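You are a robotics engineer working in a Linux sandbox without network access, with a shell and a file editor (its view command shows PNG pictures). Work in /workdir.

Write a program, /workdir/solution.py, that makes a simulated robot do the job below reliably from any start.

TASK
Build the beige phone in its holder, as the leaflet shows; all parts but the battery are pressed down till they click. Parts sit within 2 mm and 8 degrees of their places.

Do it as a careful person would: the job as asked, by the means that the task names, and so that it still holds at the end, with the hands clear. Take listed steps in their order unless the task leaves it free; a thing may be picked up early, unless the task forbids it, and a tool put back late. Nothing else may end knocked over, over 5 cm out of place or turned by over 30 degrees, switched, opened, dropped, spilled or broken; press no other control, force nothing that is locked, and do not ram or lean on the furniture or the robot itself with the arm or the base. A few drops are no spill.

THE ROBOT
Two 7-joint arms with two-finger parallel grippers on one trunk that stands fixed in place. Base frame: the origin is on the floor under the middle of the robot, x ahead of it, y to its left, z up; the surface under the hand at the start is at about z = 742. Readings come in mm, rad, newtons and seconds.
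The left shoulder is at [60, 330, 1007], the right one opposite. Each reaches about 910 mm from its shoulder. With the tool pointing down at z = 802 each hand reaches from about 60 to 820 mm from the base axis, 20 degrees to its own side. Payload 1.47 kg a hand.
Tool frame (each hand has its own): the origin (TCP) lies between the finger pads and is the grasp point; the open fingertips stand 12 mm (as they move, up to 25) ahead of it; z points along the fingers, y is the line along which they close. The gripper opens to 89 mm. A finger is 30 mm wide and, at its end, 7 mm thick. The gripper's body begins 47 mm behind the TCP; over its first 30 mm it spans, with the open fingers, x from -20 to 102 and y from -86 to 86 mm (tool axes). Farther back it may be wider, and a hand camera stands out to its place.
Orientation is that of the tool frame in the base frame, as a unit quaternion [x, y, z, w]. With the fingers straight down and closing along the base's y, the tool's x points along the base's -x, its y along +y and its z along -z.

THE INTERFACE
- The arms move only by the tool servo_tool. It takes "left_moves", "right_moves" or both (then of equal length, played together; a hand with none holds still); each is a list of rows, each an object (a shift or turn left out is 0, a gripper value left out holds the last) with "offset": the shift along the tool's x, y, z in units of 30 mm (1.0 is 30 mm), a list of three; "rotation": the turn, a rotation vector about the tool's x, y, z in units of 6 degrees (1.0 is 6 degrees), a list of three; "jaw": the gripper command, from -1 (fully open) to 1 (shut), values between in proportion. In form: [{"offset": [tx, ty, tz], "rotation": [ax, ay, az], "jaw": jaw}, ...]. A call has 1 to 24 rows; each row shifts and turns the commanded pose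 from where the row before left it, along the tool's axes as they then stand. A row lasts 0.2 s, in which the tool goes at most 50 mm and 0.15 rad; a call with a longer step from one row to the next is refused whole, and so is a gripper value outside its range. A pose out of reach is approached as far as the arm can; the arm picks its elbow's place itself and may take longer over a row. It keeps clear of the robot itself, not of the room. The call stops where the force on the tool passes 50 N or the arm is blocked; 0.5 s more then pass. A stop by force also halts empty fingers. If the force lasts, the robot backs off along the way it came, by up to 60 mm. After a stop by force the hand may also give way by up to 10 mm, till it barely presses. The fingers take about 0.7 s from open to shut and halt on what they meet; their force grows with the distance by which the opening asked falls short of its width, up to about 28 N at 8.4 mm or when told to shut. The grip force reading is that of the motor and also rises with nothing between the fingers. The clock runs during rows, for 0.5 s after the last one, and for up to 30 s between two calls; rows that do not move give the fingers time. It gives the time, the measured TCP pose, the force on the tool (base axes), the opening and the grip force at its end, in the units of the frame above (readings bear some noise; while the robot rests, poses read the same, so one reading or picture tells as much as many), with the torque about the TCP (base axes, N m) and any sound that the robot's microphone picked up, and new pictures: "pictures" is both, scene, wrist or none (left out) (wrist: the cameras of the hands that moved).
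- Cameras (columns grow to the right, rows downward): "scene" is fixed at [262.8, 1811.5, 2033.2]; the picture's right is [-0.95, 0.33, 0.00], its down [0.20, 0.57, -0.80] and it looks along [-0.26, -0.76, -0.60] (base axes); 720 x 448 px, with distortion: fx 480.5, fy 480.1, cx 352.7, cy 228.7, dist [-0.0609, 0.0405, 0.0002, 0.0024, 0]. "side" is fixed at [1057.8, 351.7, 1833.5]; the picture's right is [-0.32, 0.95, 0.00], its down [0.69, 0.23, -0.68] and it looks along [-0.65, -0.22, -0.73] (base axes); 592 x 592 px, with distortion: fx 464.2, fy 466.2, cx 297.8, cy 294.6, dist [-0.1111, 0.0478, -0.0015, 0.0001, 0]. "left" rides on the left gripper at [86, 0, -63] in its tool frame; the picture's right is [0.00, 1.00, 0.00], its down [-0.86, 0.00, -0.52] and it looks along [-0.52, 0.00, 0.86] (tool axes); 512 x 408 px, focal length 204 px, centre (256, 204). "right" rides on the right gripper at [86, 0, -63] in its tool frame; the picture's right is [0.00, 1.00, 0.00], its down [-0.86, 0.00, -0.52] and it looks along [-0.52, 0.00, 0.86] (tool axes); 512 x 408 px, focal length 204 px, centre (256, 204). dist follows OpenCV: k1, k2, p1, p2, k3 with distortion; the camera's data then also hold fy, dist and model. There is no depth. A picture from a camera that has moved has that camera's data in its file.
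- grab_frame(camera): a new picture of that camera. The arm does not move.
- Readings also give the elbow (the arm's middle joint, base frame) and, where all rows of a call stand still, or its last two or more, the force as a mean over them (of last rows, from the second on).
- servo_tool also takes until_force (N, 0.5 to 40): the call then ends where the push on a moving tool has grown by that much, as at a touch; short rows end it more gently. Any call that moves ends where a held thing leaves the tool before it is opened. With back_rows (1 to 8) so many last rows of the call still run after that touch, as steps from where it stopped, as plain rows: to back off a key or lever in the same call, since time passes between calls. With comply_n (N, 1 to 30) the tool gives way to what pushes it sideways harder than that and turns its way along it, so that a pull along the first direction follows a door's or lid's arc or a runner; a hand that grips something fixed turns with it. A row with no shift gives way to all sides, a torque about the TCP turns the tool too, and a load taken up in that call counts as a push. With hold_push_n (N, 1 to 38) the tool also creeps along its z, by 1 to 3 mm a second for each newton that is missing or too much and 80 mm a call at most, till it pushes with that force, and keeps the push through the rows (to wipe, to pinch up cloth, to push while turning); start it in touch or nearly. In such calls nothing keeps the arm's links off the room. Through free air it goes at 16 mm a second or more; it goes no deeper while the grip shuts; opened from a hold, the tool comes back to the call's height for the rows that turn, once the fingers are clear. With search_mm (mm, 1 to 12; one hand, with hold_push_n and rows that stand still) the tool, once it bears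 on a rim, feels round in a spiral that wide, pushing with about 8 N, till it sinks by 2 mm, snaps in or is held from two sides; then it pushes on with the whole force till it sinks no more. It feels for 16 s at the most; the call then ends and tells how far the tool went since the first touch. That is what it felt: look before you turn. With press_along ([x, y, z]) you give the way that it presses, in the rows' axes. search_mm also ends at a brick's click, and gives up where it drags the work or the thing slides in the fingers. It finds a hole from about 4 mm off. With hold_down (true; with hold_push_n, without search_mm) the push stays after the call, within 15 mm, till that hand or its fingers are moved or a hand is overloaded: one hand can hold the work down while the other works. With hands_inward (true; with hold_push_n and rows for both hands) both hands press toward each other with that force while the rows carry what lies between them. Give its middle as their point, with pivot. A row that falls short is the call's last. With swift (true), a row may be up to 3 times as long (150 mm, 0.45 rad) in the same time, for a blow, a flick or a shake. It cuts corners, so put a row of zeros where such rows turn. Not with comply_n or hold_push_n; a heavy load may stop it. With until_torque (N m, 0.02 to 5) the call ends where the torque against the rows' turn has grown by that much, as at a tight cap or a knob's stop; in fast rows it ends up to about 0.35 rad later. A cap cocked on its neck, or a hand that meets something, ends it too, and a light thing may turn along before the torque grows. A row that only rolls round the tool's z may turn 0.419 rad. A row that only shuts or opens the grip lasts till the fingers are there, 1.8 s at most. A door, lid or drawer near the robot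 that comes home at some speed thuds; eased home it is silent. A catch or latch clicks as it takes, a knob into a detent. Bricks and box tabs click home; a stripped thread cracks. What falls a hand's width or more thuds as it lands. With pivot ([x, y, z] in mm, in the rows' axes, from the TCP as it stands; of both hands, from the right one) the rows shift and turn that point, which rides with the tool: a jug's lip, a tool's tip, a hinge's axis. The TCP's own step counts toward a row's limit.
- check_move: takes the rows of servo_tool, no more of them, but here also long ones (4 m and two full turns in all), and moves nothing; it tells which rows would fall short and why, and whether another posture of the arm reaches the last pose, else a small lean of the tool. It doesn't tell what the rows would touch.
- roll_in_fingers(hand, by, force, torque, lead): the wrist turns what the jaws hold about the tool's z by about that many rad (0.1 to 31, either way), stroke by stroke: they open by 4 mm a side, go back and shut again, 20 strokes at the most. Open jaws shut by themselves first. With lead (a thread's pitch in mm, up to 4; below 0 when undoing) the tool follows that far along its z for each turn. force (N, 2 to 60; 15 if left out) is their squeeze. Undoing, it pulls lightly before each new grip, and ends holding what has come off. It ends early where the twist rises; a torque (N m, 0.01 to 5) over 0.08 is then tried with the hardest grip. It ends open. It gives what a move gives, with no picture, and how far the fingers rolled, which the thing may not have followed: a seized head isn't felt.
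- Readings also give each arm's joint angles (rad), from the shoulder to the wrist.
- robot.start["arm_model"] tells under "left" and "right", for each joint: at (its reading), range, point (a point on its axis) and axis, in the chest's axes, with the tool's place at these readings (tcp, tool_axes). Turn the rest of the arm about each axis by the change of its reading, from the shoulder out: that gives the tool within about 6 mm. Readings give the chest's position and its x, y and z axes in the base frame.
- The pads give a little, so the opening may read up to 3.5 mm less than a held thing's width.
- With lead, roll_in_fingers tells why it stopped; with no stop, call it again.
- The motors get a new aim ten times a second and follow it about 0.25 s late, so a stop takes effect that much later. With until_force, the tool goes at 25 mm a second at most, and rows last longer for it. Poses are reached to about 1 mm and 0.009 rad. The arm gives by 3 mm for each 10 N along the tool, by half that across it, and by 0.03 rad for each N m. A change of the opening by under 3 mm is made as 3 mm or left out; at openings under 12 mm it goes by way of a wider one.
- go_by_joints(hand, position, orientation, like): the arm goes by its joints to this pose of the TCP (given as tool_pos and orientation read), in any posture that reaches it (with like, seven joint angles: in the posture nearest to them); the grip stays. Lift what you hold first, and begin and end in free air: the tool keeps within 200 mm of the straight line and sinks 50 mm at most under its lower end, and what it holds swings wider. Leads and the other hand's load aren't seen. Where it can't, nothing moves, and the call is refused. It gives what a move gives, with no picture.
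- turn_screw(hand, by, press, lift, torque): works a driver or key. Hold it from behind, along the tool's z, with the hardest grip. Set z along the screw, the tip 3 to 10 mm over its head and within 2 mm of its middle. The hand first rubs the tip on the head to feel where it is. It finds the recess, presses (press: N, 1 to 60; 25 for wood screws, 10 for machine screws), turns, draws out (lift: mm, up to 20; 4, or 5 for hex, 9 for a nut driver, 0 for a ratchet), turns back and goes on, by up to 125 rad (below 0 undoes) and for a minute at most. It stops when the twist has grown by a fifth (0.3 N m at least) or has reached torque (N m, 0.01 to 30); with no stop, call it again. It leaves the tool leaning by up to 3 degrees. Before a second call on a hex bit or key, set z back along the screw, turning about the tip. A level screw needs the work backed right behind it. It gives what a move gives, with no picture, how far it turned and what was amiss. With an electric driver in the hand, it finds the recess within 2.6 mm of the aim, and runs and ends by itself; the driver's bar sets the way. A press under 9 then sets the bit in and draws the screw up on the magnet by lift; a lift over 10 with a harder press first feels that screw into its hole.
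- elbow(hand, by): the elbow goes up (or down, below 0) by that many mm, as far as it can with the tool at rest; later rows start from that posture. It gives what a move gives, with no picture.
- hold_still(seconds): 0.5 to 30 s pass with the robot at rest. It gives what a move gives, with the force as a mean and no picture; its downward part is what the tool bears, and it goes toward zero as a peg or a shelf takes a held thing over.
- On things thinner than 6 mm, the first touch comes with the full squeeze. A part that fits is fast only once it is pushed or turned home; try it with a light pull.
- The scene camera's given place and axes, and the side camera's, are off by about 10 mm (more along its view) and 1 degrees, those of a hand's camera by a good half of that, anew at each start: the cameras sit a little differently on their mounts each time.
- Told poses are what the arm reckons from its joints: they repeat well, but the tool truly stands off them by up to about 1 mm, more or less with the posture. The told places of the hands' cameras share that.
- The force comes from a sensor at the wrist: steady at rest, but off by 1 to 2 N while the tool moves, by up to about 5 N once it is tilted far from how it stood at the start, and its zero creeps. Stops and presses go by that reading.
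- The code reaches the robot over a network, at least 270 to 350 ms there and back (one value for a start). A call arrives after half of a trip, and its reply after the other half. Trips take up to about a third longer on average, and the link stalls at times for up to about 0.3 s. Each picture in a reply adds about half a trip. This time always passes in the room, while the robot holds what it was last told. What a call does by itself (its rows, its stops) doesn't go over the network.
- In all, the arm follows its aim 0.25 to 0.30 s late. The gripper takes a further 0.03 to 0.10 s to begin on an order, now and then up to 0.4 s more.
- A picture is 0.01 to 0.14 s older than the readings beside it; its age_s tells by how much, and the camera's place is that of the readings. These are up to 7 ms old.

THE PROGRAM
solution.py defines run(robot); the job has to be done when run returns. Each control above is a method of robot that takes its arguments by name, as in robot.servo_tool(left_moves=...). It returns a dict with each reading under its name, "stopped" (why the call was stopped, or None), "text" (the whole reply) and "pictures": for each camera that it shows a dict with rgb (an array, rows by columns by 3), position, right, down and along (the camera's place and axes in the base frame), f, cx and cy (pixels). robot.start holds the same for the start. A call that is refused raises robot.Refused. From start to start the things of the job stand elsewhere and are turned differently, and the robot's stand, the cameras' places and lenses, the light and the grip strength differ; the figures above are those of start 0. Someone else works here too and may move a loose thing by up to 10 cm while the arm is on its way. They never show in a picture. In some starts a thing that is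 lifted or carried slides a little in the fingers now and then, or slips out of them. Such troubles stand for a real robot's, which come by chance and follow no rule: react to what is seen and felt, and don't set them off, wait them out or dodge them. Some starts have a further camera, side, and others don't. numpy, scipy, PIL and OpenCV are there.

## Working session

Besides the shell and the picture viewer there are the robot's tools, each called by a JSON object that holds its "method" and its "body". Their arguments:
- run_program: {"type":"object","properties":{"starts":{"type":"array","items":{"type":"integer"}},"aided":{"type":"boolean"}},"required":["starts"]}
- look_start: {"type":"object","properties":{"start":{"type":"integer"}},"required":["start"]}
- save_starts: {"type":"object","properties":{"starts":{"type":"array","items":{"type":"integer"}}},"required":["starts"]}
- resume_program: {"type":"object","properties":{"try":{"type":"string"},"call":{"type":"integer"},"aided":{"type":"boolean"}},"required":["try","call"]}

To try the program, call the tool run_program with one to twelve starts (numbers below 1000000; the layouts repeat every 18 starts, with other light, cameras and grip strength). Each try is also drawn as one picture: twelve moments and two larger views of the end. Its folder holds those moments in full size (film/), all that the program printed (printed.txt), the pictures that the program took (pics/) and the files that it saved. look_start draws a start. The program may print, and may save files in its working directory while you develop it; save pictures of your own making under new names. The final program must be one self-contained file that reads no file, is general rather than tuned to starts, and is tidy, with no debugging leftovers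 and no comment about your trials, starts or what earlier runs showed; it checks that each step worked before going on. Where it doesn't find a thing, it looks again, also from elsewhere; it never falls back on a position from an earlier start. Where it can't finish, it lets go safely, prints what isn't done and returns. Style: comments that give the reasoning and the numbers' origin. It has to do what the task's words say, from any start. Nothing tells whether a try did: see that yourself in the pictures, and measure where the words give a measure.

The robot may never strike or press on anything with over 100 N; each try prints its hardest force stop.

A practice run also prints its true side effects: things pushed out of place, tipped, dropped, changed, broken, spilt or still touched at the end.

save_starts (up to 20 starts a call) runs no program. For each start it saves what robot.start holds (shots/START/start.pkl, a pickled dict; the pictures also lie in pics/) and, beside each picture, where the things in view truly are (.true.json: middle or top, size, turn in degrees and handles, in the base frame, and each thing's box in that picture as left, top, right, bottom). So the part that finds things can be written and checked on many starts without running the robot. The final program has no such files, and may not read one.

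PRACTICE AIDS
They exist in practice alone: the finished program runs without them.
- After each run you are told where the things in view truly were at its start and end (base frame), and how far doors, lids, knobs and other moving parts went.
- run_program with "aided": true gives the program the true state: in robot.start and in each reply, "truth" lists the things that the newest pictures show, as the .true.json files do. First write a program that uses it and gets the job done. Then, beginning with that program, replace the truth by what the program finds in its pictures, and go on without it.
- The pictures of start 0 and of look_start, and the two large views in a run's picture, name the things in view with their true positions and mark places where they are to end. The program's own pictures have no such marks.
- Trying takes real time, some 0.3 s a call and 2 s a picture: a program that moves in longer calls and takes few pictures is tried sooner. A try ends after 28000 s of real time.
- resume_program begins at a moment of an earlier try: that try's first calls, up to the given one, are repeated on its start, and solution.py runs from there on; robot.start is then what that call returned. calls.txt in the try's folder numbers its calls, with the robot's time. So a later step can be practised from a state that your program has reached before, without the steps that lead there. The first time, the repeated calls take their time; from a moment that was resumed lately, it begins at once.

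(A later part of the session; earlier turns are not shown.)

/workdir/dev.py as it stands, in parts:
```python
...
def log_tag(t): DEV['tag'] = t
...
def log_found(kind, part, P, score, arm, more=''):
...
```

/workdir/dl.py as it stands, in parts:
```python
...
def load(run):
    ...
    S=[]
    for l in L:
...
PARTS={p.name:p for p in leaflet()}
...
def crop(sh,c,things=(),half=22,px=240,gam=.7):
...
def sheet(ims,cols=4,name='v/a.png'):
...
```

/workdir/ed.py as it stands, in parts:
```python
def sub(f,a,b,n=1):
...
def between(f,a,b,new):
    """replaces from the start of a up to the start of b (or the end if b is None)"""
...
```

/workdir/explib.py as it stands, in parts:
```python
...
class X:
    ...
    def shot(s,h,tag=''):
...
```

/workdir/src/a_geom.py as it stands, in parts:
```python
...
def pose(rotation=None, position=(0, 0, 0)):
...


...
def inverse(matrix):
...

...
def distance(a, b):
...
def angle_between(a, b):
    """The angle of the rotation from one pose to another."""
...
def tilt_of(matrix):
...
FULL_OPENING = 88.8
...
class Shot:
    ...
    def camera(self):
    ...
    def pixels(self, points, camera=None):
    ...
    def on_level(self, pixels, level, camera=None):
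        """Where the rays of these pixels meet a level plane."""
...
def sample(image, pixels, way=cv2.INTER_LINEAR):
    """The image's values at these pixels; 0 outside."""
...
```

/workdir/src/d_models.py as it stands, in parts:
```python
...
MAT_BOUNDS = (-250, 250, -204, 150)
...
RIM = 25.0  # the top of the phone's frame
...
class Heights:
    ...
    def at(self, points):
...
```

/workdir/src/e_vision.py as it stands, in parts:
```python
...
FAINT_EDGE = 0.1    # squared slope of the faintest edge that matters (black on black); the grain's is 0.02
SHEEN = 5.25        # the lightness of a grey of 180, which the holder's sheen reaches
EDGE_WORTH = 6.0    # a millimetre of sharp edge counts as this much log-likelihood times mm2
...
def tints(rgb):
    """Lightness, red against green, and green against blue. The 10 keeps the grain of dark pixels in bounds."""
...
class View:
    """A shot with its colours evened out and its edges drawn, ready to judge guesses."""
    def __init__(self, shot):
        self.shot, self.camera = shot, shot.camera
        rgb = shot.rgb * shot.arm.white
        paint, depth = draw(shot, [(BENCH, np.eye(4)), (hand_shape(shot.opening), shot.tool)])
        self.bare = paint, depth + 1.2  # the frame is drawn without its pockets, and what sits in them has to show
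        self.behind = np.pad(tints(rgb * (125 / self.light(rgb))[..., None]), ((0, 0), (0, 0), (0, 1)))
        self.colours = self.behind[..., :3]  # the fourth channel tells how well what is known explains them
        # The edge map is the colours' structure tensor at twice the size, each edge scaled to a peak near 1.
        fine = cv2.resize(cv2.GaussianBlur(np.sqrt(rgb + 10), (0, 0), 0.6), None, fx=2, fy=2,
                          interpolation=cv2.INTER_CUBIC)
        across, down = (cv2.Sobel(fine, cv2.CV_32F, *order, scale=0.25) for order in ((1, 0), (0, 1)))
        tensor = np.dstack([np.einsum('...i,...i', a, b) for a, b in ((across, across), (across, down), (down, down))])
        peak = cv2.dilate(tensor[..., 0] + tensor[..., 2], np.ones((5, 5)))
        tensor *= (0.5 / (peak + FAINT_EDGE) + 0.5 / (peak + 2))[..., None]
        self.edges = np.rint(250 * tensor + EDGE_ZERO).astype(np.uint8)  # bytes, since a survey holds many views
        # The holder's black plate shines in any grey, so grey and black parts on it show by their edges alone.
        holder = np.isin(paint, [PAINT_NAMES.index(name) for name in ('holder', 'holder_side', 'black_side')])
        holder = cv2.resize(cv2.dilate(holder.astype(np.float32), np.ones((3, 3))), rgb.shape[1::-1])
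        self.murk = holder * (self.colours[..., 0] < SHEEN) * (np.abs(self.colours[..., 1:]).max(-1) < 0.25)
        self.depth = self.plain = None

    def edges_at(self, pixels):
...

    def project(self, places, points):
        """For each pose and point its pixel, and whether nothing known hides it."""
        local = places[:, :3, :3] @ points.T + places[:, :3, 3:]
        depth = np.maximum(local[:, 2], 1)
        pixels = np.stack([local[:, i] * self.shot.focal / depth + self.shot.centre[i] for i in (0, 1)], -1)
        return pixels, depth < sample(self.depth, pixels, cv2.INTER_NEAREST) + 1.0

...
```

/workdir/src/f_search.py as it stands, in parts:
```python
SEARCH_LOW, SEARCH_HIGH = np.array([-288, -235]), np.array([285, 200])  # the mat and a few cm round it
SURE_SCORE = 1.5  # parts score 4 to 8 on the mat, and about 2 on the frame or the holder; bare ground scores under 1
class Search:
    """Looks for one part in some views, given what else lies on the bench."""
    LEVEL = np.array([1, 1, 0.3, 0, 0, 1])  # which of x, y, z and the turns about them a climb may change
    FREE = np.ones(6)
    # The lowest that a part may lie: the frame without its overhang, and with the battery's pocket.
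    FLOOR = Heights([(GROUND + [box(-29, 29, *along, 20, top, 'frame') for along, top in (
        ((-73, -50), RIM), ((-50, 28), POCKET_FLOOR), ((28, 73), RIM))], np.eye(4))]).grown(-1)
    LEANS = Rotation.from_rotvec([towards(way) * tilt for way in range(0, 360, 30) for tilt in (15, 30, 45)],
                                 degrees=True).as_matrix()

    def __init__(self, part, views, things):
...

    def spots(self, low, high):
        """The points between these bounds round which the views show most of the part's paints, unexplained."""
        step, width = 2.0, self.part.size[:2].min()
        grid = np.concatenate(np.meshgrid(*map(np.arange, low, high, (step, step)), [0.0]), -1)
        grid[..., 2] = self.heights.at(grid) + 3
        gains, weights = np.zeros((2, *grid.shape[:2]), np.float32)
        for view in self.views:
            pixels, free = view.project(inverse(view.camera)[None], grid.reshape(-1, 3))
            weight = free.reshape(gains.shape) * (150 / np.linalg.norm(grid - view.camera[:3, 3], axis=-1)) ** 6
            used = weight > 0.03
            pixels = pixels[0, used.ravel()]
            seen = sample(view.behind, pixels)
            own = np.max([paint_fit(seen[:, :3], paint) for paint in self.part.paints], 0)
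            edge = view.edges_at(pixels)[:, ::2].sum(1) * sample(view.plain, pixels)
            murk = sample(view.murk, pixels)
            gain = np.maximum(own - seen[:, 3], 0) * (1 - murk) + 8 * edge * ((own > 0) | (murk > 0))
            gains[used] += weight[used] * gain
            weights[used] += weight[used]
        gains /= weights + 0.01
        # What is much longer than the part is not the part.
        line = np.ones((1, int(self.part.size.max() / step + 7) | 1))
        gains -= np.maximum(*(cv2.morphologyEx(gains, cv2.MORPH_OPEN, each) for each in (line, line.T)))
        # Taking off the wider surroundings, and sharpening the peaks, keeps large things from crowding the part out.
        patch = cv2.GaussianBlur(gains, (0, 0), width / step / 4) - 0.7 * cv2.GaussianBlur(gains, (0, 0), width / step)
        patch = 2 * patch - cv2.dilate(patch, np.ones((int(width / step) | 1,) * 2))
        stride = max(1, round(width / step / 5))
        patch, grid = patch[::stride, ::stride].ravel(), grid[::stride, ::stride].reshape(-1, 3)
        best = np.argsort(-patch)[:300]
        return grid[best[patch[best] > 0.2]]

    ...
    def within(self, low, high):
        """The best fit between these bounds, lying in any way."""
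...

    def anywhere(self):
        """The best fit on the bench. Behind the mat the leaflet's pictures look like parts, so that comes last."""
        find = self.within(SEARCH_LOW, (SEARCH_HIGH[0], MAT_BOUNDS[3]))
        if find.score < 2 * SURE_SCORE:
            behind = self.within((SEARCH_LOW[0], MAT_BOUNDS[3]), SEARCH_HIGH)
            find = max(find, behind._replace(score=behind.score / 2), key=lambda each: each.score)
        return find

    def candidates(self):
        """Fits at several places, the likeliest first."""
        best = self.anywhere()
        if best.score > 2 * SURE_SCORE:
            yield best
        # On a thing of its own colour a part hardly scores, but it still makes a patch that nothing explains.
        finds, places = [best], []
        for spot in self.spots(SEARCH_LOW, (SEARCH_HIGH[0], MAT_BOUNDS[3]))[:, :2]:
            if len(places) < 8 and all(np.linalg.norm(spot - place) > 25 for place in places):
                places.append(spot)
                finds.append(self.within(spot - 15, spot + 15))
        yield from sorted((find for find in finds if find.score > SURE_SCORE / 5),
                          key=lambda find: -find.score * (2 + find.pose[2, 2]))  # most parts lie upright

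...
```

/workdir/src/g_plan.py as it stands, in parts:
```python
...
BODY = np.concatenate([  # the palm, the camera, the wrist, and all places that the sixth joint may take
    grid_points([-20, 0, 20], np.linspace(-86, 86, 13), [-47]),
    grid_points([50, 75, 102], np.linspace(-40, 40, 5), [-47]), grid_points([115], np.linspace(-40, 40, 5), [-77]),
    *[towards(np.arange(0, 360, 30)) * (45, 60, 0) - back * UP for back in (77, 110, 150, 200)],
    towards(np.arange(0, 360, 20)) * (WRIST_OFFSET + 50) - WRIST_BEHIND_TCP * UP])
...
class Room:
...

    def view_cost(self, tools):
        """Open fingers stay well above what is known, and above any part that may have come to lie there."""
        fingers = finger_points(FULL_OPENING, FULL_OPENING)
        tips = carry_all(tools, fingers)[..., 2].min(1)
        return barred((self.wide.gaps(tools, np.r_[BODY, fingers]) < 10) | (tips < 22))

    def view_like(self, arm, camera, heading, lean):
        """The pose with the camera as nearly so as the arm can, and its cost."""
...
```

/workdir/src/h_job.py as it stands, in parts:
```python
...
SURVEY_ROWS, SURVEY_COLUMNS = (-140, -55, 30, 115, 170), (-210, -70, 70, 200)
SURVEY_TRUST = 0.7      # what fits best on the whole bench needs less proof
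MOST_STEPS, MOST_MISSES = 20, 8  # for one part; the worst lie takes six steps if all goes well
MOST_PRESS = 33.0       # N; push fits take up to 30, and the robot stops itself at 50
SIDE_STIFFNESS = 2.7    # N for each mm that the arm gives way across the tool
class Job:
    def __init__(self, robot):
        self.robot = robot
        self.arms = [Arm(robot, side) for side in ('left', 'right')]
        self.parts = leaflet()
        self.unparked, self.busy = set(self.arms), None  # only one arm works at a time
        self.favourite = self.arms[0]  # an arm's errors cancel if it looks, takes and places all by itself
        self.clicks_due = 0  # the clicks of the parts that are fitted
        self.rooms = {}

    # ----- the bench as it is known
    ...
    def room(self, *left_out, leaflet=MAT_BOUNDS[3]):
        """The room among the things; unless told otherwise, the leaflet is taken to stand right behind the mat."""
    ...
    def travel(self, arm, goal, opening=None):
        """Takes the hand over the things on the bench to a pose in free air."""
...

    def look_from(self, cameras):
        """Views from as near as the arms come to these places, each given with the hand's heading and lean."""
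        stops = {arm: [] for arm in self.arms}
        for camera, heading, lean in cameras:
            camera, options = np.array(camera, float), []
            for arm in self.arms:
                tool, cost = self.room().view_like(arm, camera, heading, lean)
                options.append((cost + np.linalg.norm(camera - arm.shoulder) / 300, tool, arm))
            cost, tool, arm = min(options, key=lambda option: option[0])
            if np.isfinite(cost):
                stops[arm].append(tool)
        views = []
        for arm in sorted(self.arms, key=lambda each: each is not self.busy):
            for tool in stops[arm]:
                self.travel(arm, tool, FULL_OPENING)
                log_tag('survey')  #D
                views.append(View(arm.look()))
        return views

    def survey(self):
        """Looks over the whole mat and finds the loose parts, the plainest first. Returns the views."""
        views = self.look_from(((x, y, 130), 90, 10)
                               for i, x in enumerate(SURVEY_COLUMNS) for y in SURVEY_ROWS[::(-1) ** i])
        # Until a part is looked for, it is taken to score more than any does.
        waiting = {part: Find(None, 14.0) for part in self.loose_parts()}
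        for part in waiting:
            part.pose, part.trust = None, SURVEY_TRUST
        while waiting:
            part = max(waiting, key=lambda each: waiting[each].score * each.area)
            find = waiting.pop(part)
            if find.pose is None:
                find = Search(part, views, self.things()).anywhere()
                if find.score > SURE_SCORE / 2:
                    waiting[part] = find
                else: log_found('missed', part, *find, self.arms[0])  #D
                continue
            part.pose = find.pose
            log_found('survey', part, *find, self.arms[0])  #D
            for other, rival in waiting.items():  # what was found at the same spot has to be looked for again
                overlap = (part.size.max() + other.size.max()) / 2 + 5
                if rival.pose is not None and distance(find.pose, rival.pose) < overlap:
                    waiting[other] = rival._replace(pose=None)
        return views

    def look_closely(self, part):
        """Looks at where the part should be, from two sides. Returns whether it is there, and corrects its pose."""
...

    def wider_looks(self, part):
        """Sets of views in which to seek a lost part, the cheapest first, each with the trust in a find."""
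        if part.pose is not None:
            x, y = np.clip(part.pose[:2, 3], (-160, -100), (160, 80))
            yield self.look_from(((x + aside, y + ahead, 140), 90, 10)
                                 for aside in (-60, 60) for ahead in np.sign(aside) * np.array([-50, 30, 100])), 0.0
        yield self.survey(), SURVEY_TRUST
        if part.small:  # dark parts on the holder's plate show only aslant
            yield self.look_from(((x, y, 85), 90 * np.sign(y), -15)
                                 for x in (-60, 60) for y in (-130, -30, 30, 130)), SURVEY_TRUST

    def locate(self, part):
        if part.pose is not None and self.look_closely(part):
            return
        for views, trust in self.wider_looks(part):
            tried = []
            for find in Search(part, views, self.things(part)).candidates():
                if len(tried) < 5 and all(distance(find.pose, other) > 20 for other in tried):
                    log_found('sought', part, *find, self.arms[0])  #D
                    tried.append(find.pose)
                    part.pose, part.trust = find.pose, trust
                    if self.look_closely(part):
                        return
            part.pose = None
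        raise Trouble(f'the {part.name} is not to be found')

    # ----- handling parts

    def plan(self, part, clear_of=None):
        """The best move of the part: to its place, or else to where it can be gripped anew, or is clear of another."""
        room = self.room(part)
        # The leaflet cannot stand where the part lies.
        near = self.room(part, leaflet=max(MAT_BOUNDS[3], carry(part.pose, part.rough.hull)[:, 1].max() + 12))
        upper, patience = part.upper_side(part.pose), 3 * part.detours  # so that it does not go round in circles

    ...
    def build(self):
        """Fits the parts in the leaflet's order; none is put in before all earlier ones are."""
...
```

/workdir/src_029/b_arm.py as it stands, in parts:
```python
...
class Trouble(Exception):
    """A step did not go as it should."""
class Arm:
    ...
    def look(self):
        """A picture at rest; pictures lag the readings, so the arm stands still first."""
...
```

```bash
cd /workdir; cat mk.sh ov.sh seg.sh lg.sh; ./mk.sh dev.py; grep -n "vibration" runs/030_start108/out.txt | cut -c1-220 | head -50
```

```text
#!/bin/bash
# mk.sh FILES: development build. mk.sh with no files: final build without the #D lines.
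cd /workdir
if [ $# -eq 0 ]; then cat src/[a-y]_*.py | grep -v '#D$' > solution.py; else cat src/[a-y]_*.py "$@" > solution.py; fi
python3 -m py_compile solution.py && wc -l solution.py
#!/bin/bash
# ov.sh RUNNUMBER: what was not routine
for d in runs/$1_*; do echo "== $d $(tail -1 $d/out.txt)"; grep "TROUBLE\|MISS\|STOP\|refused\|stray\|sought\|missed\|HEARD [^s]\|Error\|Stopped" $d/out.txt | sed 's/  */ /g; s/ err .*//' | cut -c1-130 | head -${2:-10}; echo -n "moves: "; grep MOVE $d/out.txt | awk '{print $4$5}' | uniq -c | awk '$1>1' | tr -s ' \n' ' '; echo -n "; presses: "; grep "  press" $d/out.txt | awk '{print $4$5}' | uniq -c | awk '$1>1' | tr -s ' \n' ' '; echo; done
#!/bin/bash
# seg.sh RUN FROM [N]: the log from a line to the next FITTED
W=${W:-170} ./lg.sh $1 "$2" 900 | sed -n "2,/FITTED/p" | sed 's/ exp [0-9.]* other [0-9.]*//; s/ tw [-0-9]* [-0-9]*//; s/^ *[0-9]* #[0-9]* //' | head -${3:-60}; echo
#!/bin/bash
# lg.sh RUN [FROM_REGEX] [N]: the log without the routine lines
sed -n "/${2:-.}/,\$p" runs/$1/out.txt | grep -v '^ *[0-9]* #[0-9]*       \[\|STATE\|HEARD snap\|#[0-9]* park\|#[0-9]* unwind\|#[0-9]* elbow\|#[0-9]* cal \|  press \|  down ' | sed 's/  */ /g; s/np.float32(\([0-9.]\{4\}\)[0-9]*)/\1/g; s/ mark $//; s/true tilt/tt/; s/\[ /[/g; s/ \]/]/g' | cut -c1-${W:-175} | head -${3:-60}
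2144 solution.py
31:   181 #89 survey vibration motor [191.5 141.7  -0. ] -85 t0 score 6.1  
178:   758 #387 STATE vibration motor
181:   776 #394 close vibration motor [191.7 142.   -0.3] -101 t0 score 5.3  exp 5.3 other 5.4 mark [0.65, 0.3]
182:   776 #394 MOVE vibration motor right cost 1.31 w 9 pick [-101.    0.   -0.] put [180.   0.  -0.] tw 113 5 tip [10.5 -0.   0.5] goal [-27.9 -59.5  25. ] 0
183:   786 #399   grip vibration motor miss [-0.1  0.1 -0.3] width 3.2 / 9
184:   789 #401 TROUBLE the fingers did not close on the vibration motor as they should
185:   789 #401 STATE vibration motor
186:   802 #406 close vibration motor [212.7 150.2   1.9] -180 t90 score -0.5  exp -2.1 other -0.5 mark 
187:   825 #419 sought vibration motor [179.  197.3  -1.1] -52 t16 score 1.3  
188:   840 #425 close vibration motor [179.1 197.2  -1.8] -41 t0 score 1.2  exp 1.2 other 1.2 mark [0.68, 0.3]
189:   840 #425 sought vibration motor [-20.  -81.6  24.1] 31 t63 score 1.1  
190:   854 #431 close vibration motor [-20.6 -77.3  14.2] 45 t180 score 0.1  exp 0.0 other 0.1 mark [0.0, 0.3]
199:   941 #479 survey vibration motor [ -25.4 -154.6   14.7] 89 t120 score 1.2  
200:   941 #479 sought vibration motor [ -21.6 -154.8   14.6] 153 t150 score 1.1  
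203:   982 #486 close vibration motor [ -27.6 -140.6   10.8] 87 t90 score 0.5  exp -0.1 other 0.5 mark 
204:   982 #486 sought vibration motor [-23.2  82.    7.9] 36 t0 score 0.4  
205:   991 #490 close vibration motor [-30.8  94.   12.3] 164 t180 score 1.2  exp 0.1 other 1.2 mark [0.3, 0.12]
208:  1047 #513 sought vibration motor [-28.5  94.4  13.6] 19 t150 score 2.9  
211:  1068 #519 close vibration motor [-33.1  89.9  13.6] 26 t143 score 0.9  exp 0.9 other 0.9 mark [0.3, 0.17]
214:  1068 #519 MOVE vibration motor right cost 10.59 w 9 pick [141.   2.  -5.] put [80. 39. -0.] tw -22 -93 tip [-5.1 -8.9 -4.4] goal [ 70.  115.    5.1] 180
215:  1081 #523   grip vibration motor miss [-0.2 -0.1  0.3] width 3.2 / 9
216:  1084 #525 TROUBLE the fingers did not close on the vibration motor as they should
217:  1084 #525 STATE vibration motor
218:  1094 #531 close vibration motor [-24.8  91.    7.7] -11 t0 score 0.5  exp 0.2 other 0.5 mark [0.37, 0.3]
221:  1125 #547 sought vibration motor [-39.5 -76.9  12.8] -10 t180 score 1.2  
224:  1153 #554 close vibration motor [-46.8 -53.5  12. ] 90 t90 score 0.2  exp 0.0 other 0.2 mark 
233:  1238 #601 survey vibration motor [ -21.9 -153.6   13.7] -7 t150 score 1.1  
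234:  1238 #601 sought vibration motor [ -21.8 -153.4   13.7] -3 t150 score 1.1  
237:  1278 #609 close vibration motor [ -25.5 -140.7   11.3] 16 t180 score -0.2  exp -0.2 other 0.1 mark [0.3, 0.0]
238:  1278 #609 sought vibration motor [-24.3  81.8   7.9] -14 t0 score 0.3  
239:  1289 #614 close vibration motor [-30.5  94.1  12.8] 60 t180 score 1.2  exp 0.2 other 1.2 mark [0.3, 0.09]
242:  1346 #638 sought vibration motor [-28.7  93.2  13.4] 92 t144 score 3.0  
245:  1367 #644 close vibration motor [-29.5  89.1  12.2] 115 t180 score 0.2  exp 0.2 other 0.3 mark [0.3, 0.12]
246:  1367 #644 TROUBLE the vibration motor is not to be found
247:  1367 #644 STATE vibration motor
256:  1452 #692 survey vibration motor [ -21.9 -154.9   14.6] -61 t150 score 1.2  
257:  1452 #692 sought vibration motor [ -21.9 -155.2   14.7] -73 t150 score 1.2  
260:  1492 #699 close vibration motor [ -27.4 -139.1   10.2] 68 t90 score 0.2  exp -0.3 other 0.2 mark 
261:  1492 #699 sought vibration motor [-23.6  82.2   8. ] -13 t0 score 0.4  
262:  1501 #703 close vibration motor [-30.   92.5  12.4] -2 t180 score 1.2  exp 0.1 other 1.2 mark [0.3, 0.09]
265:  1554 #726 sought vibration motor [-28.3  94.5  13.6] 17 t151 score 2.8  
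268:  1578 #733 close vibration motor [-33.1  89.7  13.6] 41 t143 score 0.9  exp 0.9 other 0.9 mark [0.3, 0.11]
271:  1578 #733 MOVE vibration motor right cost 13.13 w 9 pick [131.   3. -11.] put [80. 39. -0.] tw -34 -93 tip [-0.  -9.6 -5.2] goal [ 85.  115.    4.5] 180
272:  1594 #740   grip vibration motor miss [-0.4 -0.7 -0. ] width 4.3 / 9
273:  1597 #742 TROUBLE the fingers did not close on the vibration motor as they should
274:  1597 #742 STATE vibration motor
275:  1608 #748 close vibration motor [-25.2  91.    8.1] 1 t0 score 0.6  exp 0.4 other 0.6 mark [0.3, 0.3]
278:  1639 #762 sought vibration motor [-42.9 -75.1  12.8] -120 t180 score 1.1  
281:  1666 #770 close vibration motor [-43.  -75.9  12.3] -86 t90 score 0.1  exp 0.1 other 0.1 mark 
290:  1748 #817 survey vibration motor [ -21.9 -153.8   14.6] -84 t150 score 1.2  
```

```bash
cd /workdir; export OMP_NUM_THREADS=1 OPENBLAS_NUM_THREADS=1; cat > t70.py <<'E'
from dl import *
S=load('030_start108')
print([(i,s.tag,round(s.t),s.side[0]) for i,s in enumerate(S) if s.t>770 and s.t<945])
c=[s for s in S if 826<s.t<=841]
ims=[]
for s in c: ims+= [crop(s,(179,197,2),half=20,px=300,gam=1), cv2.resize(s.rgb,(300,300))]
sheet(ims)
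E
python3 t70.py
```

```text
Traceback (most recent call last):
  File "/workdir/t70.py", line 3, in <module>
    print([(i,s.tag,round(s.t),s.side[0]) for i,s in enumerate(S) if s.t>770 and s.t<945])
                               ^^^^^^
AttributeError: 'Shot' object has no attribute 'side'
```

View /workdir/v/a.png

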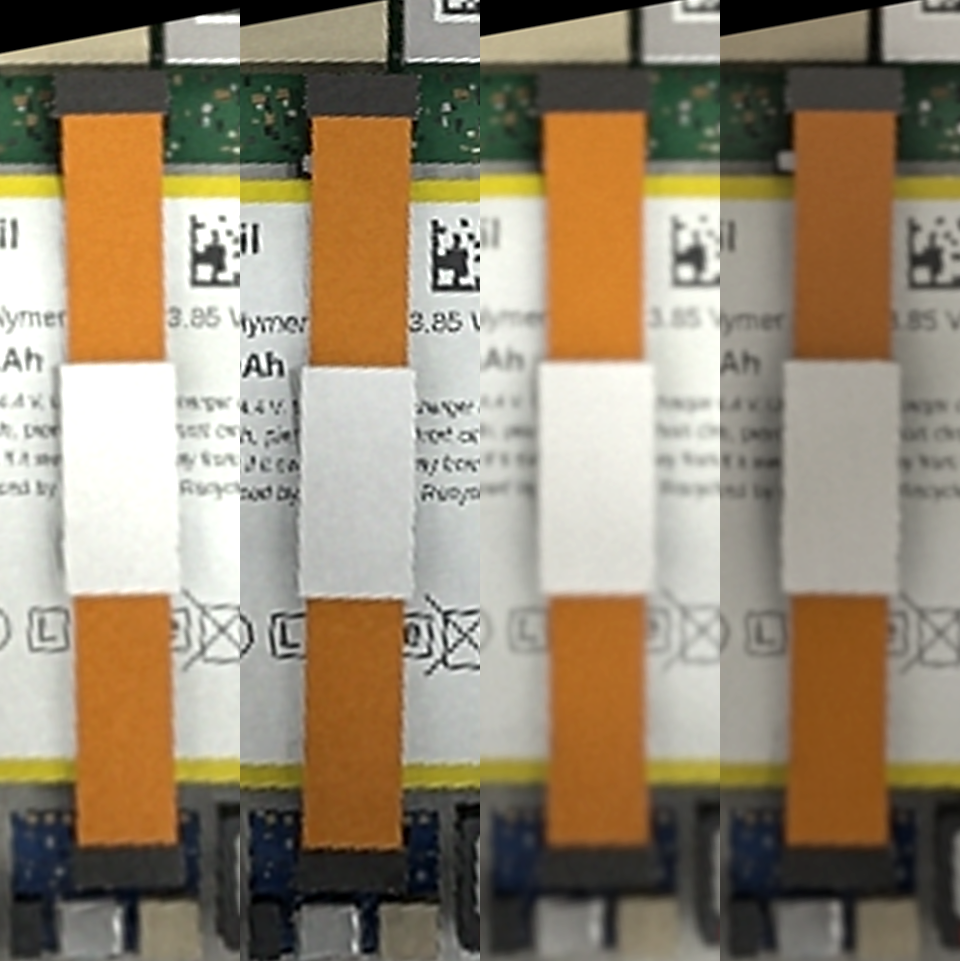

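```bash
cd /workdir; export OMP_NUM_THREADS=1 OPENBLAS_NUM_THREADS=1; sed -i 's/s.side\[0\]/s.arm.side[0]/' t70.py; python3 t70.py
```

```text
[(64, 'vibration motor', 770, 'r'), (65, 'vibration motor', 776, 'r'), (66, 'vibration motor', 796, 'r'), (67, 'vibration motor', 802, 'r'), (68, 'survey', 811, 'r'), (69, 'survey', 814, 'r'), (70, 'survey', 817, 'r'), (71, 'survey', 820, 'r'), (72, 'survey', 822, 'r'), (73, 'survey', 825, 'r'), (74, 'vibration motor', 835, 'r'), (75, 'vibration motor', 840, 'r'), (76, 'vibration motor', 846, 'r'), (77, 'vibration motor', 854, 'r'), (78, 'survey', 866, 'r'), (79, 'survey', 871, 'r'), (80, 'survey', 878, 'r'), (81, 'survey', 881, 'r'), (82, 'survey', 884, 'r'), (83, 'survey', 887, 'r'), (84, 'survey', 890, 'r'), (85, 'survey', 892, 'r'), (86, 'survey', 905, 'l'), (87, 'survey', 908, 'l'), (88, 'survey', 911, 'l'), (89, 'survey', 917, 'l'), (90, 'survey', 920, 'l'), (91, 'survey', 923, 'l'), (92, 'survey', 926, 'l'), (93, 'survey', 929, 'l'), (94, 'survey', 932, 'l'), (95, 'survey', 935, 'l'), (96, 'survey', 938, 'l'), (97, 'survey', 941, 'l')]
```

View /workdir/v/a.png

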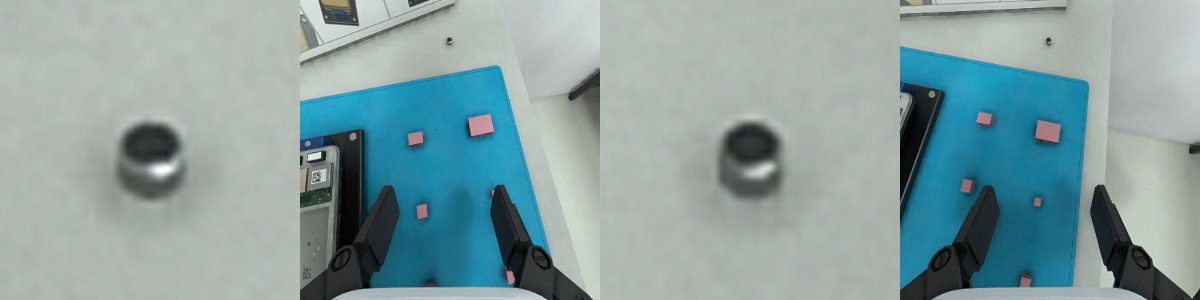

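```bash
cd /workdir; export OMP_NUM_THREADS=1 OPENBLAS_NUM_THREADS=1; cat > t71.py <<'E'
from dl import *
S=load('030_start108')
first=[s for s in S if s.tag=='survey' and s.t<185]; new=S[78:98]
print(len(first))
ims=[]
for s in new:
    o=min(first,key=lambda e:distance(e.camera,s.camera)+angle_between(e.camera,s.camera))
    print(s.arm.side,o.arm.side,s.camera[:3,3],round(distance(o.camera,s.camera),1),round(angle_between(o.camera,s.camera),2),end=' ')
    px=np.stack(np.meshgrid(np.arange(512),np.arange(408)),-1)
    p=o.pixels(s.on_level(px,0)).astype(np.float32)
    a=tints(cv2.GaussianBlur(s.rgb,(0,0),1)); b=cv2.remap(tints(cv2.GaussianBlur(o.rgb,(0,0),1)),p,None,cv2.INTER_LINEAR,borderMode=cv2.BORDER_REPLICATE)
    k=np.ones((3,3)); ch=np.maximum(a-cv2.dilate(b,k),cv2.erode(b,k)-a).max(-1)
    print(np.median(a-b,axis=(0,1)).round(3)*100, np.percentile(ch,[50,90,97]).round(3)*100)
    im=(s.rgb*.5).astype(np.uint8); im[ch>.1]=(255,255,0); im[ch>.2]=(255,0,0); ims.append(cv2.resize(im,(320,255),interpolation=cv2.INTER_AREA))
sheet(ims,5)
E
python3 t71.py
```

```text
20
right right [-69.6 169.8 129.5] 0.2 0.49 [-3.2 -0.1  0. ] [ 2.2  7.1 10.3]
right right [ 69.7 -55.1 130.1] 1.8 0.37 [ 6.5 -0.2 -0. ] [ 5.2 10.2 43.9]
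right right [ 70.  170.7 129.9] 1.2 6.0 [-4.5 -0.1  0. ] [ 4.3 27.4 96.1]
right right [200.  170.2 129.7] 0.9 0.37 [-3.2 -0.1  0. ] [ 2.6  4.8 10.5]
right right [200.8 115.6 129.7] 0.6 0.26 [-6.7 -0.1 -0.1] [ 5.8  7.9 11.8]
right right [200.9  29.7 130. ] 1.3 0.23 [-8.3 -0.3 -0.1] [ 7.3 10.  22.5]
right right [199.2 -54.5 130.5] 1.8 0.56 [ 3.6 -0.  -0. ] [ 2.8  6.  20.4]
right right [ 199.8 -140.2  129.4] 0.2 0.23 [-5.2 -0.2 -0.1] [4.2 6.9 9.3]
left left [-210.  -140.8  129.4] 2.3 0.64 [-0.6  0.   0. ] [0.5 2.3 7.5]
left left [-210.1  -54.2  130.5] 2.3 0.5 [-3.5 -0.   0. ] [2.5 4.6 6.6]
left left [-210.2   29.5  129. ] 1.5 0.3 [-3.5 -0.   0.1] [2.2 4.1 5.9]
left left [-208.5  116.6  129.1] 3.1 0.83 [-3.3  0.   0.1] [2.1 4.7 9.9]
left left [-210.1  169.6  130.5] 1.0 0.64 [12.3 -0.  -0.1] [11.2 13.  14.2]
left right [-69.6 115.2 130.1] 0.5 0.79 [-3.7  4.8  4.8] [ 7.  40.  93.9]
left left [-69.7  29.8 130.5] 1.0 0.16 [5.3 0.  0. ] [ 4.4  8.6 47.4]
left left [-69.8 -55.2 129.3] 1.2 0.16 [-2.7 -0.   0. ] [ 1.7  3.9 11.5]
left left [ -70.  -139.7  130.1] 1.7 0.5 [-4.4 -0.1  0. ] [3.4 5.6 9.6]
left left [  68.9 -139.3  130.6] 2.3 0.56 [ 4.2  0.  -0. ] [ 3.4  6.1 14.5]
left right [ 70.1  29.7 129.8] 1.8 0.59 [5.6 4.5 5.4] [  9.9  50.4 106.6]
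left right [ 71.2 115.2 129.8] 1.4 0.57 [6.  4.7 4.9] [ 8.6 33.1 94.8]
```

View /workdir/v/a.png

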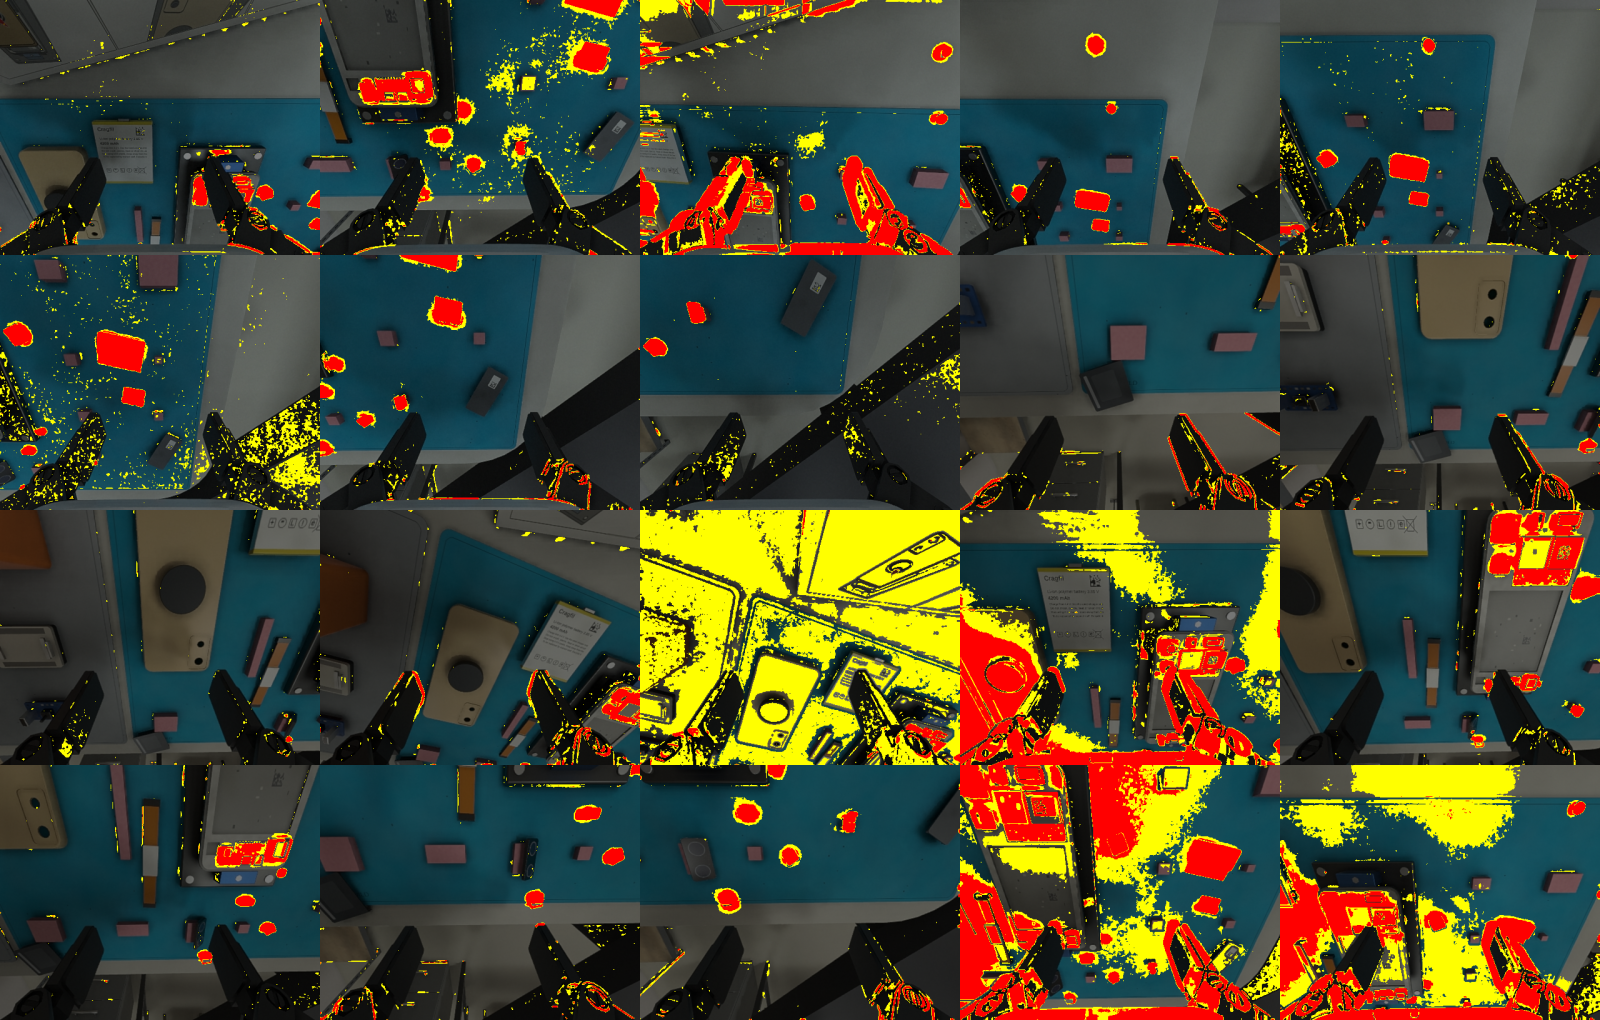

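```bash
cd /workdir; cp -r src src_030; cat ed.py; cat > e1.py <<'E'
from ed import *
sub('e_vision', '''        self.depth = self.plain = None
''', '''        self.depth = self.plain = self.changed = None
''')
sub('e_vision', '''    def project(self, places, points):
''', '''    def compare(self, earlier):
        """Marks what has changed since an earlier shot from the same place, give or take a pixel."""
        now, then = (tints(cv2.GaussianBlur(shot.rgb, (0, 0), 1)) for shot in (self.shot, earlier))
        pixels = np.stack(np.mgrid[:now.shape[0], :now.shape[1]][::-1], -1)
        then, near = sample(then, earlier.pixels(self.shot.on_level(pixels, 0))), np.ones((3, 3))
        now -= np.median((now - then)[::4, ::4], (0, 1))  # the exposure varies by a tenth
        change = np.maximum(now - cv2.dilate(then, near), cv2.erode(then, near) - now).max(-1)
        self.changed = cv2.dilate((change > FAINT_CHANGE).astype(np.uint8), near, iterations=2)

    def project(self, places, points):
''')
sub('e_vision', '''SHEEN = 5.25 ''', '''FAINT_CHANGE = 0.15  # in log brightness; the grain and the arms' shadows stay under 0.1
SHEEN = 5.25 ''')
E
python3 e1.py; sed -n 1,14p src/e_vision.py; grep -n "SEARCH_LOW\|SEARCH_HIGH" src/*
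```

```text
def sub(f,a,b,n=1):
    f='/workdir/src/'+f+'.py'; s=open(f).read(); assert s.count(a)>=1,(f,a); assert n!=1 or s.count(a)==1,('many',f,a); open(f,'w').write(s.replace(a,b))
def between(f,a,b,new):
    """replaces from the start of a up to the start of b (or the end if b is None)"""
    f='/workdir/src/'+f+'.py'; s=open(f).read(); assert s.count(a)==1,(f,a,s.count(a)); i=s.index(a); j=len(s) if b is None else s.index(b,i+1); open(f,'w').write(s[:i]+new+s[j:])
# ---------------------------------------------------------------------------------------------
# Finding parts. A guess at a part's pose scores by how much better the part's paints explain the
# pixels that it covers than what is known to lie behind it, and by the contrast along its edges.
# ---------------------------------------------------------------------------------------------
RANDOM = np.random.default_rng(0)
ODD_COLOUR = -4.0   # log-likelihood of a colour that fits nothing: 1 pixel in 5, spread over all colours
FAINT_EDGE = 0.1    # squared slope of the faintest edge that matters (black on black); the grain's is 0.02
FAINT_CHANGE = 0.15  # in log brightness; the grain and the arms' shadows stay under 0.1
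SHEEN = 5.25        # the lightness of a grey of 180, which the holder's sheen reaches
EDGE_WORTH = 6.0    # a millimetre of sharp edge counts as this much log-likelihood times mm2
EDGE_ZERO = np.array([0, 125, 0], np.float32)


def tints(rgb):
src/f_search.py:1:SEARCH_LOW, SEARCH_HIGH = np.array([-288, -235]), np.array([285, 200])  # the mat and a few cm round it
src/f_search.py:157:        find = self.within(SEARCH_LOW, (SEARCH_HIGH[0], MAT_BOUNDS[3]))
src/f_search.py:159:            behind = self.within((SEARCH_LOW[0], MAT_BOUNDS[3]), SEARCH_HIGH)
src/f_search.py:170:        for spot in self.spots(SEARCH_LOW, (SEARCH_HIGH[0], MAT_BOUNDS[3]))[:, :2]:
src/h_job.py:219:            other = search.within(np.maximum(middle - 25, SEARCH_LOW), np.minimum(middle + 25, SEARCH_HIGH))
```

```bash
cd /workdir; cat > e2.py <<'E'
from ed import *
between('e_vision','ODD_COLOUR =','EDGE_ZERO =','''ODD_COLOUR = -4.0    # log-likelihood of a colour that fits nothing: 1 pixel in 5, spread over all colours
FAINT_EDGE = 0.1     # squared slope of the faintest edge that matters (black on black); the grain's is 0.02
FAINT_CHANGE = 0.15  # the least change of a tint that matters; the grain makes up to 0.1
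SHEEN = 5.25         # the lightness of a grey of 180, which the holder's sheen reaches
EDGE_WORTH = 6.0     # a millimetre of sharp edge counts as this much log-likelihood times mm2
''')
sub('f_search','''SEARCH_LOW, SEARCH_HIGH = np.array([-288, -235]), np.array([285, 200])  # the mat and a few cm round it
''','')
sub('f_search','''    LEVEL = np.array([1, 1, 0.3, 0, 0, 1])''','''    AREA = (-288, -235), (285, MAT_BOUNDS[3])  # the mat and a few cm beside it, short of the next kit
    LEVEL = np.array([1, 1, 0.3, 0, 0, 1])''')
sub('f_search','''            gains[used] += weight[used] * gain
''','''            gains[used] += weight[used] * gain * self.heed(view, pixels, grid[used])
''')
sub('f_search','''    def spots(self, low, high):
''','''    def heed(self, view, pixels, points):
        """How much these pixels of a view, which show these points, count in choosing where to look."""
        return 1.0

    def spots(self, low, high):
''')
between('f_search','    def anywhere(self):','    def candidates','''    def anywhere(self):
        """The best fit on the bench. Behind the mat the leaflet's pictures look like parts, so that comes last."""
        find, ((left, _), (right, back)) = self.within(*self.AREA), self.AREA
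        if find.score < 2 * SURE_SCORE and back == MAT_BOUNDS[3]:
            behind = self.within((left, back), (right, back + 50))
            find = max(find, behind._replace(score=behind.score / 2), key=lambda each: each.score)
        return find

''')
sub('f_search','self.spots(SEARCH_LOW, (SEARCH_HIGH[0], MAT_BOUNDS[3]))[:, :2]','self.spots(*self.AREA)[:, :2]')
s=open('src/f_search.py').read().rstrip('\n')+'''


class ChangeSearch(Search):
    """Looks only where the bench has changed, which rules out all that merely resembles the part."""
    AREA = (-330, -235), (285, 250)  # as far as a part can be moved

    def heed(self, view, pixels, points):
        return sample(view.changed, pixels) * (points[:, 2] < RIM)  # the phone changes anyway


'''
open('src/f_search.py','w').write(s)
sub('g_plan','''    def view_cost(self, tools):''','''    def view_cost(self, tools, margin=10):''')
sub('g_plan','np.r_[BODY, fingers]) < 10) |','np.r_[BODY, fingers]) < margin) |')
sub('h_job','''SURVEY_TRUST = 0.7      # what fits best on the whole bench needs less proof
''','''SURVEY_TRUST = 0.7      # what fits best on the whole bench needs less proof
CHANGE_TRUST = 1.1      # and what has newly turned up on it, hardly any
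''')
sub('h_job','''        self.rooms = {}
''','''        self.rooms, self.first_shots = {}, []
''')
between('h_job','    def look_from(self, cameras):','        # Until a part is looked for','''    def view_from(self, arm, tool):
        self.travel(arm, tool, FULL_OPENING)
        log_tag('survey')  #D
        return View(arm.look())

    def look_from(self, cameras):
        """Views from as near as the arms come to these places, each given with the hand's heading and lean."""
        stops = []
        for camera, heading, lean in cameras:
            camera, options = np.array(camera, float), []
            for arm in self.arms:
                tool, cost = self.room().view_like(arm, camera, heading, lean)
                options.append((cost + np.linalg.norm(camera - arm.shoulder) / 300, tool, arm))
            cost, tool, arm = min(options, key=lambda option: option[0])
            if np.isfinite(cost):
                stops.append((arm, tool))
        return [self.view_from(*stop) for stop in sorted(stops, key=lambda stop: stop[0] is not self.busy)]

    def survey(self):
        """Looks over the whole mat. Later surveys repeat the first one's views, and mark what has changed in them."""
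        views = []
        for shot in sorted(self.first_shots, key=lambda each: each.arm is not self.busy):
            if np.isfinite(self.room().view_cost(shot.tool[None], 4)):
                views.append(self.view_from(shot.arm, shot.tool))
                views[-1].compare(shot)
        if not views:
            views = self.look_from(((x, y, 130), 90, 10)
                                   for i, x in enumerate(SURVEY_COLUMNS) for y in SURVEY_ROWS[::(-1) ** i])
            self.first_shots = [view.shot for view in views]
        return views

    def find_parts(self, views):
        """Finds all loose parts in these views, the plainest first."""
''')
sub('h_job','''                    waiting[other] = rival._replace(pose=None)
        return views
''','''                    waiting[other] = rival._replace(pose=None)
''')
sub('h_job','''            other = search.within(np.maximum(middle - 25, SEARCH_LOW), np.minimum(middle + 25, SEARCH_HIGH))
''','''            other = search.within(*np.clip([middle - 25, middle + 25], *ChangeSearch.AREA))
''')
between('h_job','    def wider_looks(self, part):','    # ----- handling parts','''    def wider_looks(self, part):
        """Ways to seek a lost part, the cheapest first: the kind of search, its views, and the trust in a find."""
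        if part.pose is not None:
            x, y = np.clip(part.pose[:2, 3], (-160, -100), (160, 80))
            yield Search, self.look_from(((x + aside, y + ahead, 140), 90, 10) for aside in (-60, 60)
                                         for ahead in np.sign(aside) * np.array([-50, 30, 100])), 0.0
        views = self.survey()
        self.find_parts(views)  # any of the others may have been moved as well
        yield ChangeSearch, views, CHANGE_TRUST
        yield Search, views, SURVEY_TRUST
        if part.small:  # dark parts on the holder's plate show only aslant
            yield Search, self.look_from(((x, y, 85), 90 * np.sign(y), -15)
                                         for x in (-60, 60) for y in (-130, -30, 30, 130)), SURVEY_TRUST

    def locate(self, part):
        if part.pose is not None and self.look_closely(part):
            return
        for search, views, trust in self.wider_looks(part):
            tried = []
            for find in search(part, views, self.things(part)).candidates():
                if len(tried) < 5 and all(distance(find.pose, other) > 20 for other in tried):
                    log_found('sought ' + search.__name__, part, *find, self.arms[0])  #D
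                    tried.append(find.pose)
                    part.pose, part.trust = find.pose, trust
                    if self.look_closely(part):
                        return
            part.pose = None
        raise Trouble(f'the {part.name} is not to be found')

''')
sub('h_job','''        self.survey()
        self.build()''','''        self.find_parts(self.survey())
        self.build()''')
E
python3 e2.py; ./mk.sh dev.py; head -5 src/f_zframe.py; tail -12 src/f_search.py; cat > t72.py <<'E'
from dl import *
S=load('030_start108')
first=[s for s in S if s.tag=='survey' and s.t<185]; new=S[78:98]
V=[]
for s in new:
    o=min(first,key=lambda e:distance(e.camera,s.camera))
    if o.arm is s.arm and angle_between(o.camera,s.camera)<2: v=View(s); v.compare(o); V.append(v)
print(len(V))
po=new[0].poses
def things(skip): return [(PARTS[n].prisms,P) for n,P in po.items() if P is not None and n not in skip]
for n in ['vibration motor','front camera','earpiece','wide camera','main camera','speaker box','headphone socket','port board','main board']:
    t=time.time(); po['vibration motor']=None if n=='vibration motor' else pose(None,(179.1,197.2,-2))
    print(n,[(f.pose[:3,3].round().tolist(),round(tilt_of(f.pose)),round(float(f.score),1)) for f in ChangeSearch(PARTS[n],V,things([])).candidates()],round(time.time()-t),flush=True)
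E
export OMP_NUM_THREADS=1 OPENBLAS_NUM_THREADS=1; python3 t72.py
```

```text
2179 solution.py
# ---------------------------------------------------------------------------------------------
# Finding the phone's frame, and calibrating a hand's camera on the edges of its pockets
# ---------------------------------------------------------------------------------------------
POCKET_PLAY = 0.6  # a pocket is this much wider than its part
# The middle, width and length of each pocket, as measured on the frame.
                return twin
        return find


class ChangeSearch(Search):
    """Looks only where the bench has changed, which rules out all that merely resembles the part."""
    AREA = (-330, -235), (285, 250)  # as far as a part can be moved

    def heed(self, view, pixels, points):
        return sample(view.changed, pixels) * (points[:, 2] < RIM)  # the phone changes anyway


16
vibration motor [([178.0, 198.0, -1.0], 16, 2.5), ([179.0, 197.0, -2.0], 0, 2.0), ([-29.0, 96.0, 12.0], 180, 1.6), ([-218.0, 216.0, 2.0], 90, 0.6), ([-12.0, 98.0, 14.0], 122, 0.8)] 5
front camera [([-25.0, -167.0, 11.0], 135, 3.8), ([-25.0, -167.0, 11.0], 135, 3.8), ([-18.0, 95.0, 8.0], 0, 0.6)] 6
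earpiece [([-27.0, 95.0, 8.0], 0, 0.9), ([-13.0, 97.0, 15.0], 120, 0.9), ([-120.0, 237.0, 4.0], 99, 0.7)] 6
wide camera [([-114.0, 235.0, 6.0], 121, 3.1), ([-114.0, 235.0, 6.0], 121, 3.1), ([-17.0, 97.0, 16.0], 124, 0.5)] 6
main camera [([-114.0, 233.0, 8.0], 120, 5.9), ([-114.0, 233.0, 8.0], 120, 5.9), ([-16.0, 97.0, 18.0], 124, 0.4)] 3
speaker box [([-28.0, 93.0, 8.0], 0, 0.7), ([-228.0, 216.0, 9.0], 91, 0.9), ([-12.0, 98.0, 17.0], 120, 0.7)] 4
headphone socket [([-15.0, 98.0, 16.0], 121, 0.8)] 5
port board [([-22.0, -162.0, 6.0], 30, 1.2), ([-22.0, -162.0, 6.0], 30, 1.2)] 3
main board [] 2
```

```bash
cd /workdir; export OMP_NUM_THREADS=1 OPENBLAS_NUM_THREADS=1; cat > e3.py <<'E'
from ed import *
sub('e_vision','''        self.changed = cv2.dilate((change > FAINT_CHANGE).astype(np.uint8), near, iterations=2)
''','''        solid = cv2.erode((change > FAINT_CHANGE).astype(np.uint8), near)  # thin lines come of parallax
        self.changed = cv2.dilate(solid, near, iterations=3)
''')
sub('f_search','(285, 250)','(285, 220)')
E
python3 e3.py; ./mk.sh dev.py; cat > t73.py <<'E'
from dl import *
S=load('030_start108')
first=[s for s in S if s.tag=='survey' and s.t<185]; new=S[78:98]
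V=[]
for s in new:
    o=min(first,key=lambda e:distance(e.camera,s.camera))
    if o.arm is s.arm and angle_between(o.camera,s.camera)<2: v=View(s); v.compare(o); V.append(v)
po=new[0].poses
th=[(PARTS[n].prisms,P) for n,P in po.items() if P is not None]
se=ChangeSearch(PARTS['vibration motor'],V,th)
grid=np.concatenate(np.meshgrid(np.arange(-330,285,1.),np.arange(-235,250,1.),[0.0]),-1); grid[...,2]=se.heights.at(grid)+3
C,W=np.zeros((2,*grid.shape[:2])); RGB=np.zeros((*grid.shape[:2],3))
for view in V:
    pixels,free=view.project(inverse(view.camera)[None],grid.reshape(-1,3))
    w=free.reshape(C.shape)*(150/np.linalg.norm(grid-view.camera[:3,3],axis=-1))**6; w*=w>.03
    C+=w*sample(view.changed,pixels[0]).reshape(C.shape); W+=w; RGB+=w[...,None]*sample(view.shot.rgb,pixels[0]).reshape(RGB.shape)
C/=W+.01; RGB/=W[...,None]+1e-6
m=cv2.applyColorMap((C*255).astype(np.uint8),cv2.COLORMAP_JET)[...,::-1]
sheet([RGB.astype(np.uint8)[::-1],m[::-1]],2)
E
python3 t73.py; python3 t72.py
```

```text
2180 solution.py
16
vibration motor [([178.0, 198.0, -1.0], 16, 2.5), ([179.0, 197.0, -2.0], 0, 2.0), ([-29.0, 95.0, 12.0], 180, 1.6)] 3
front camera [([-18.0, 95.0, 8.0], 0, 0.6), ([-17.0, 96.0, 14.0], 180, 0.4)] 4
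earpiece [([-12.0, 97.0, 15.0], 120, 1.0), ([-13.0, 98.0, 17.0], 120, 0.8)] 4
wide camera [([13.0, 97.0, 18.0], 121, 0.5), ([12.0, 97.0, 17.0], 121, 0.5)] 3
main camera [([11.0, 97.0, 19.0], 121, 0.4), ([-16.0, 96.0, 18.0], 123, 0.4)] 3
speaker box [] 3
headphone socket [] 4
port board [] 2
main board [] 2
```

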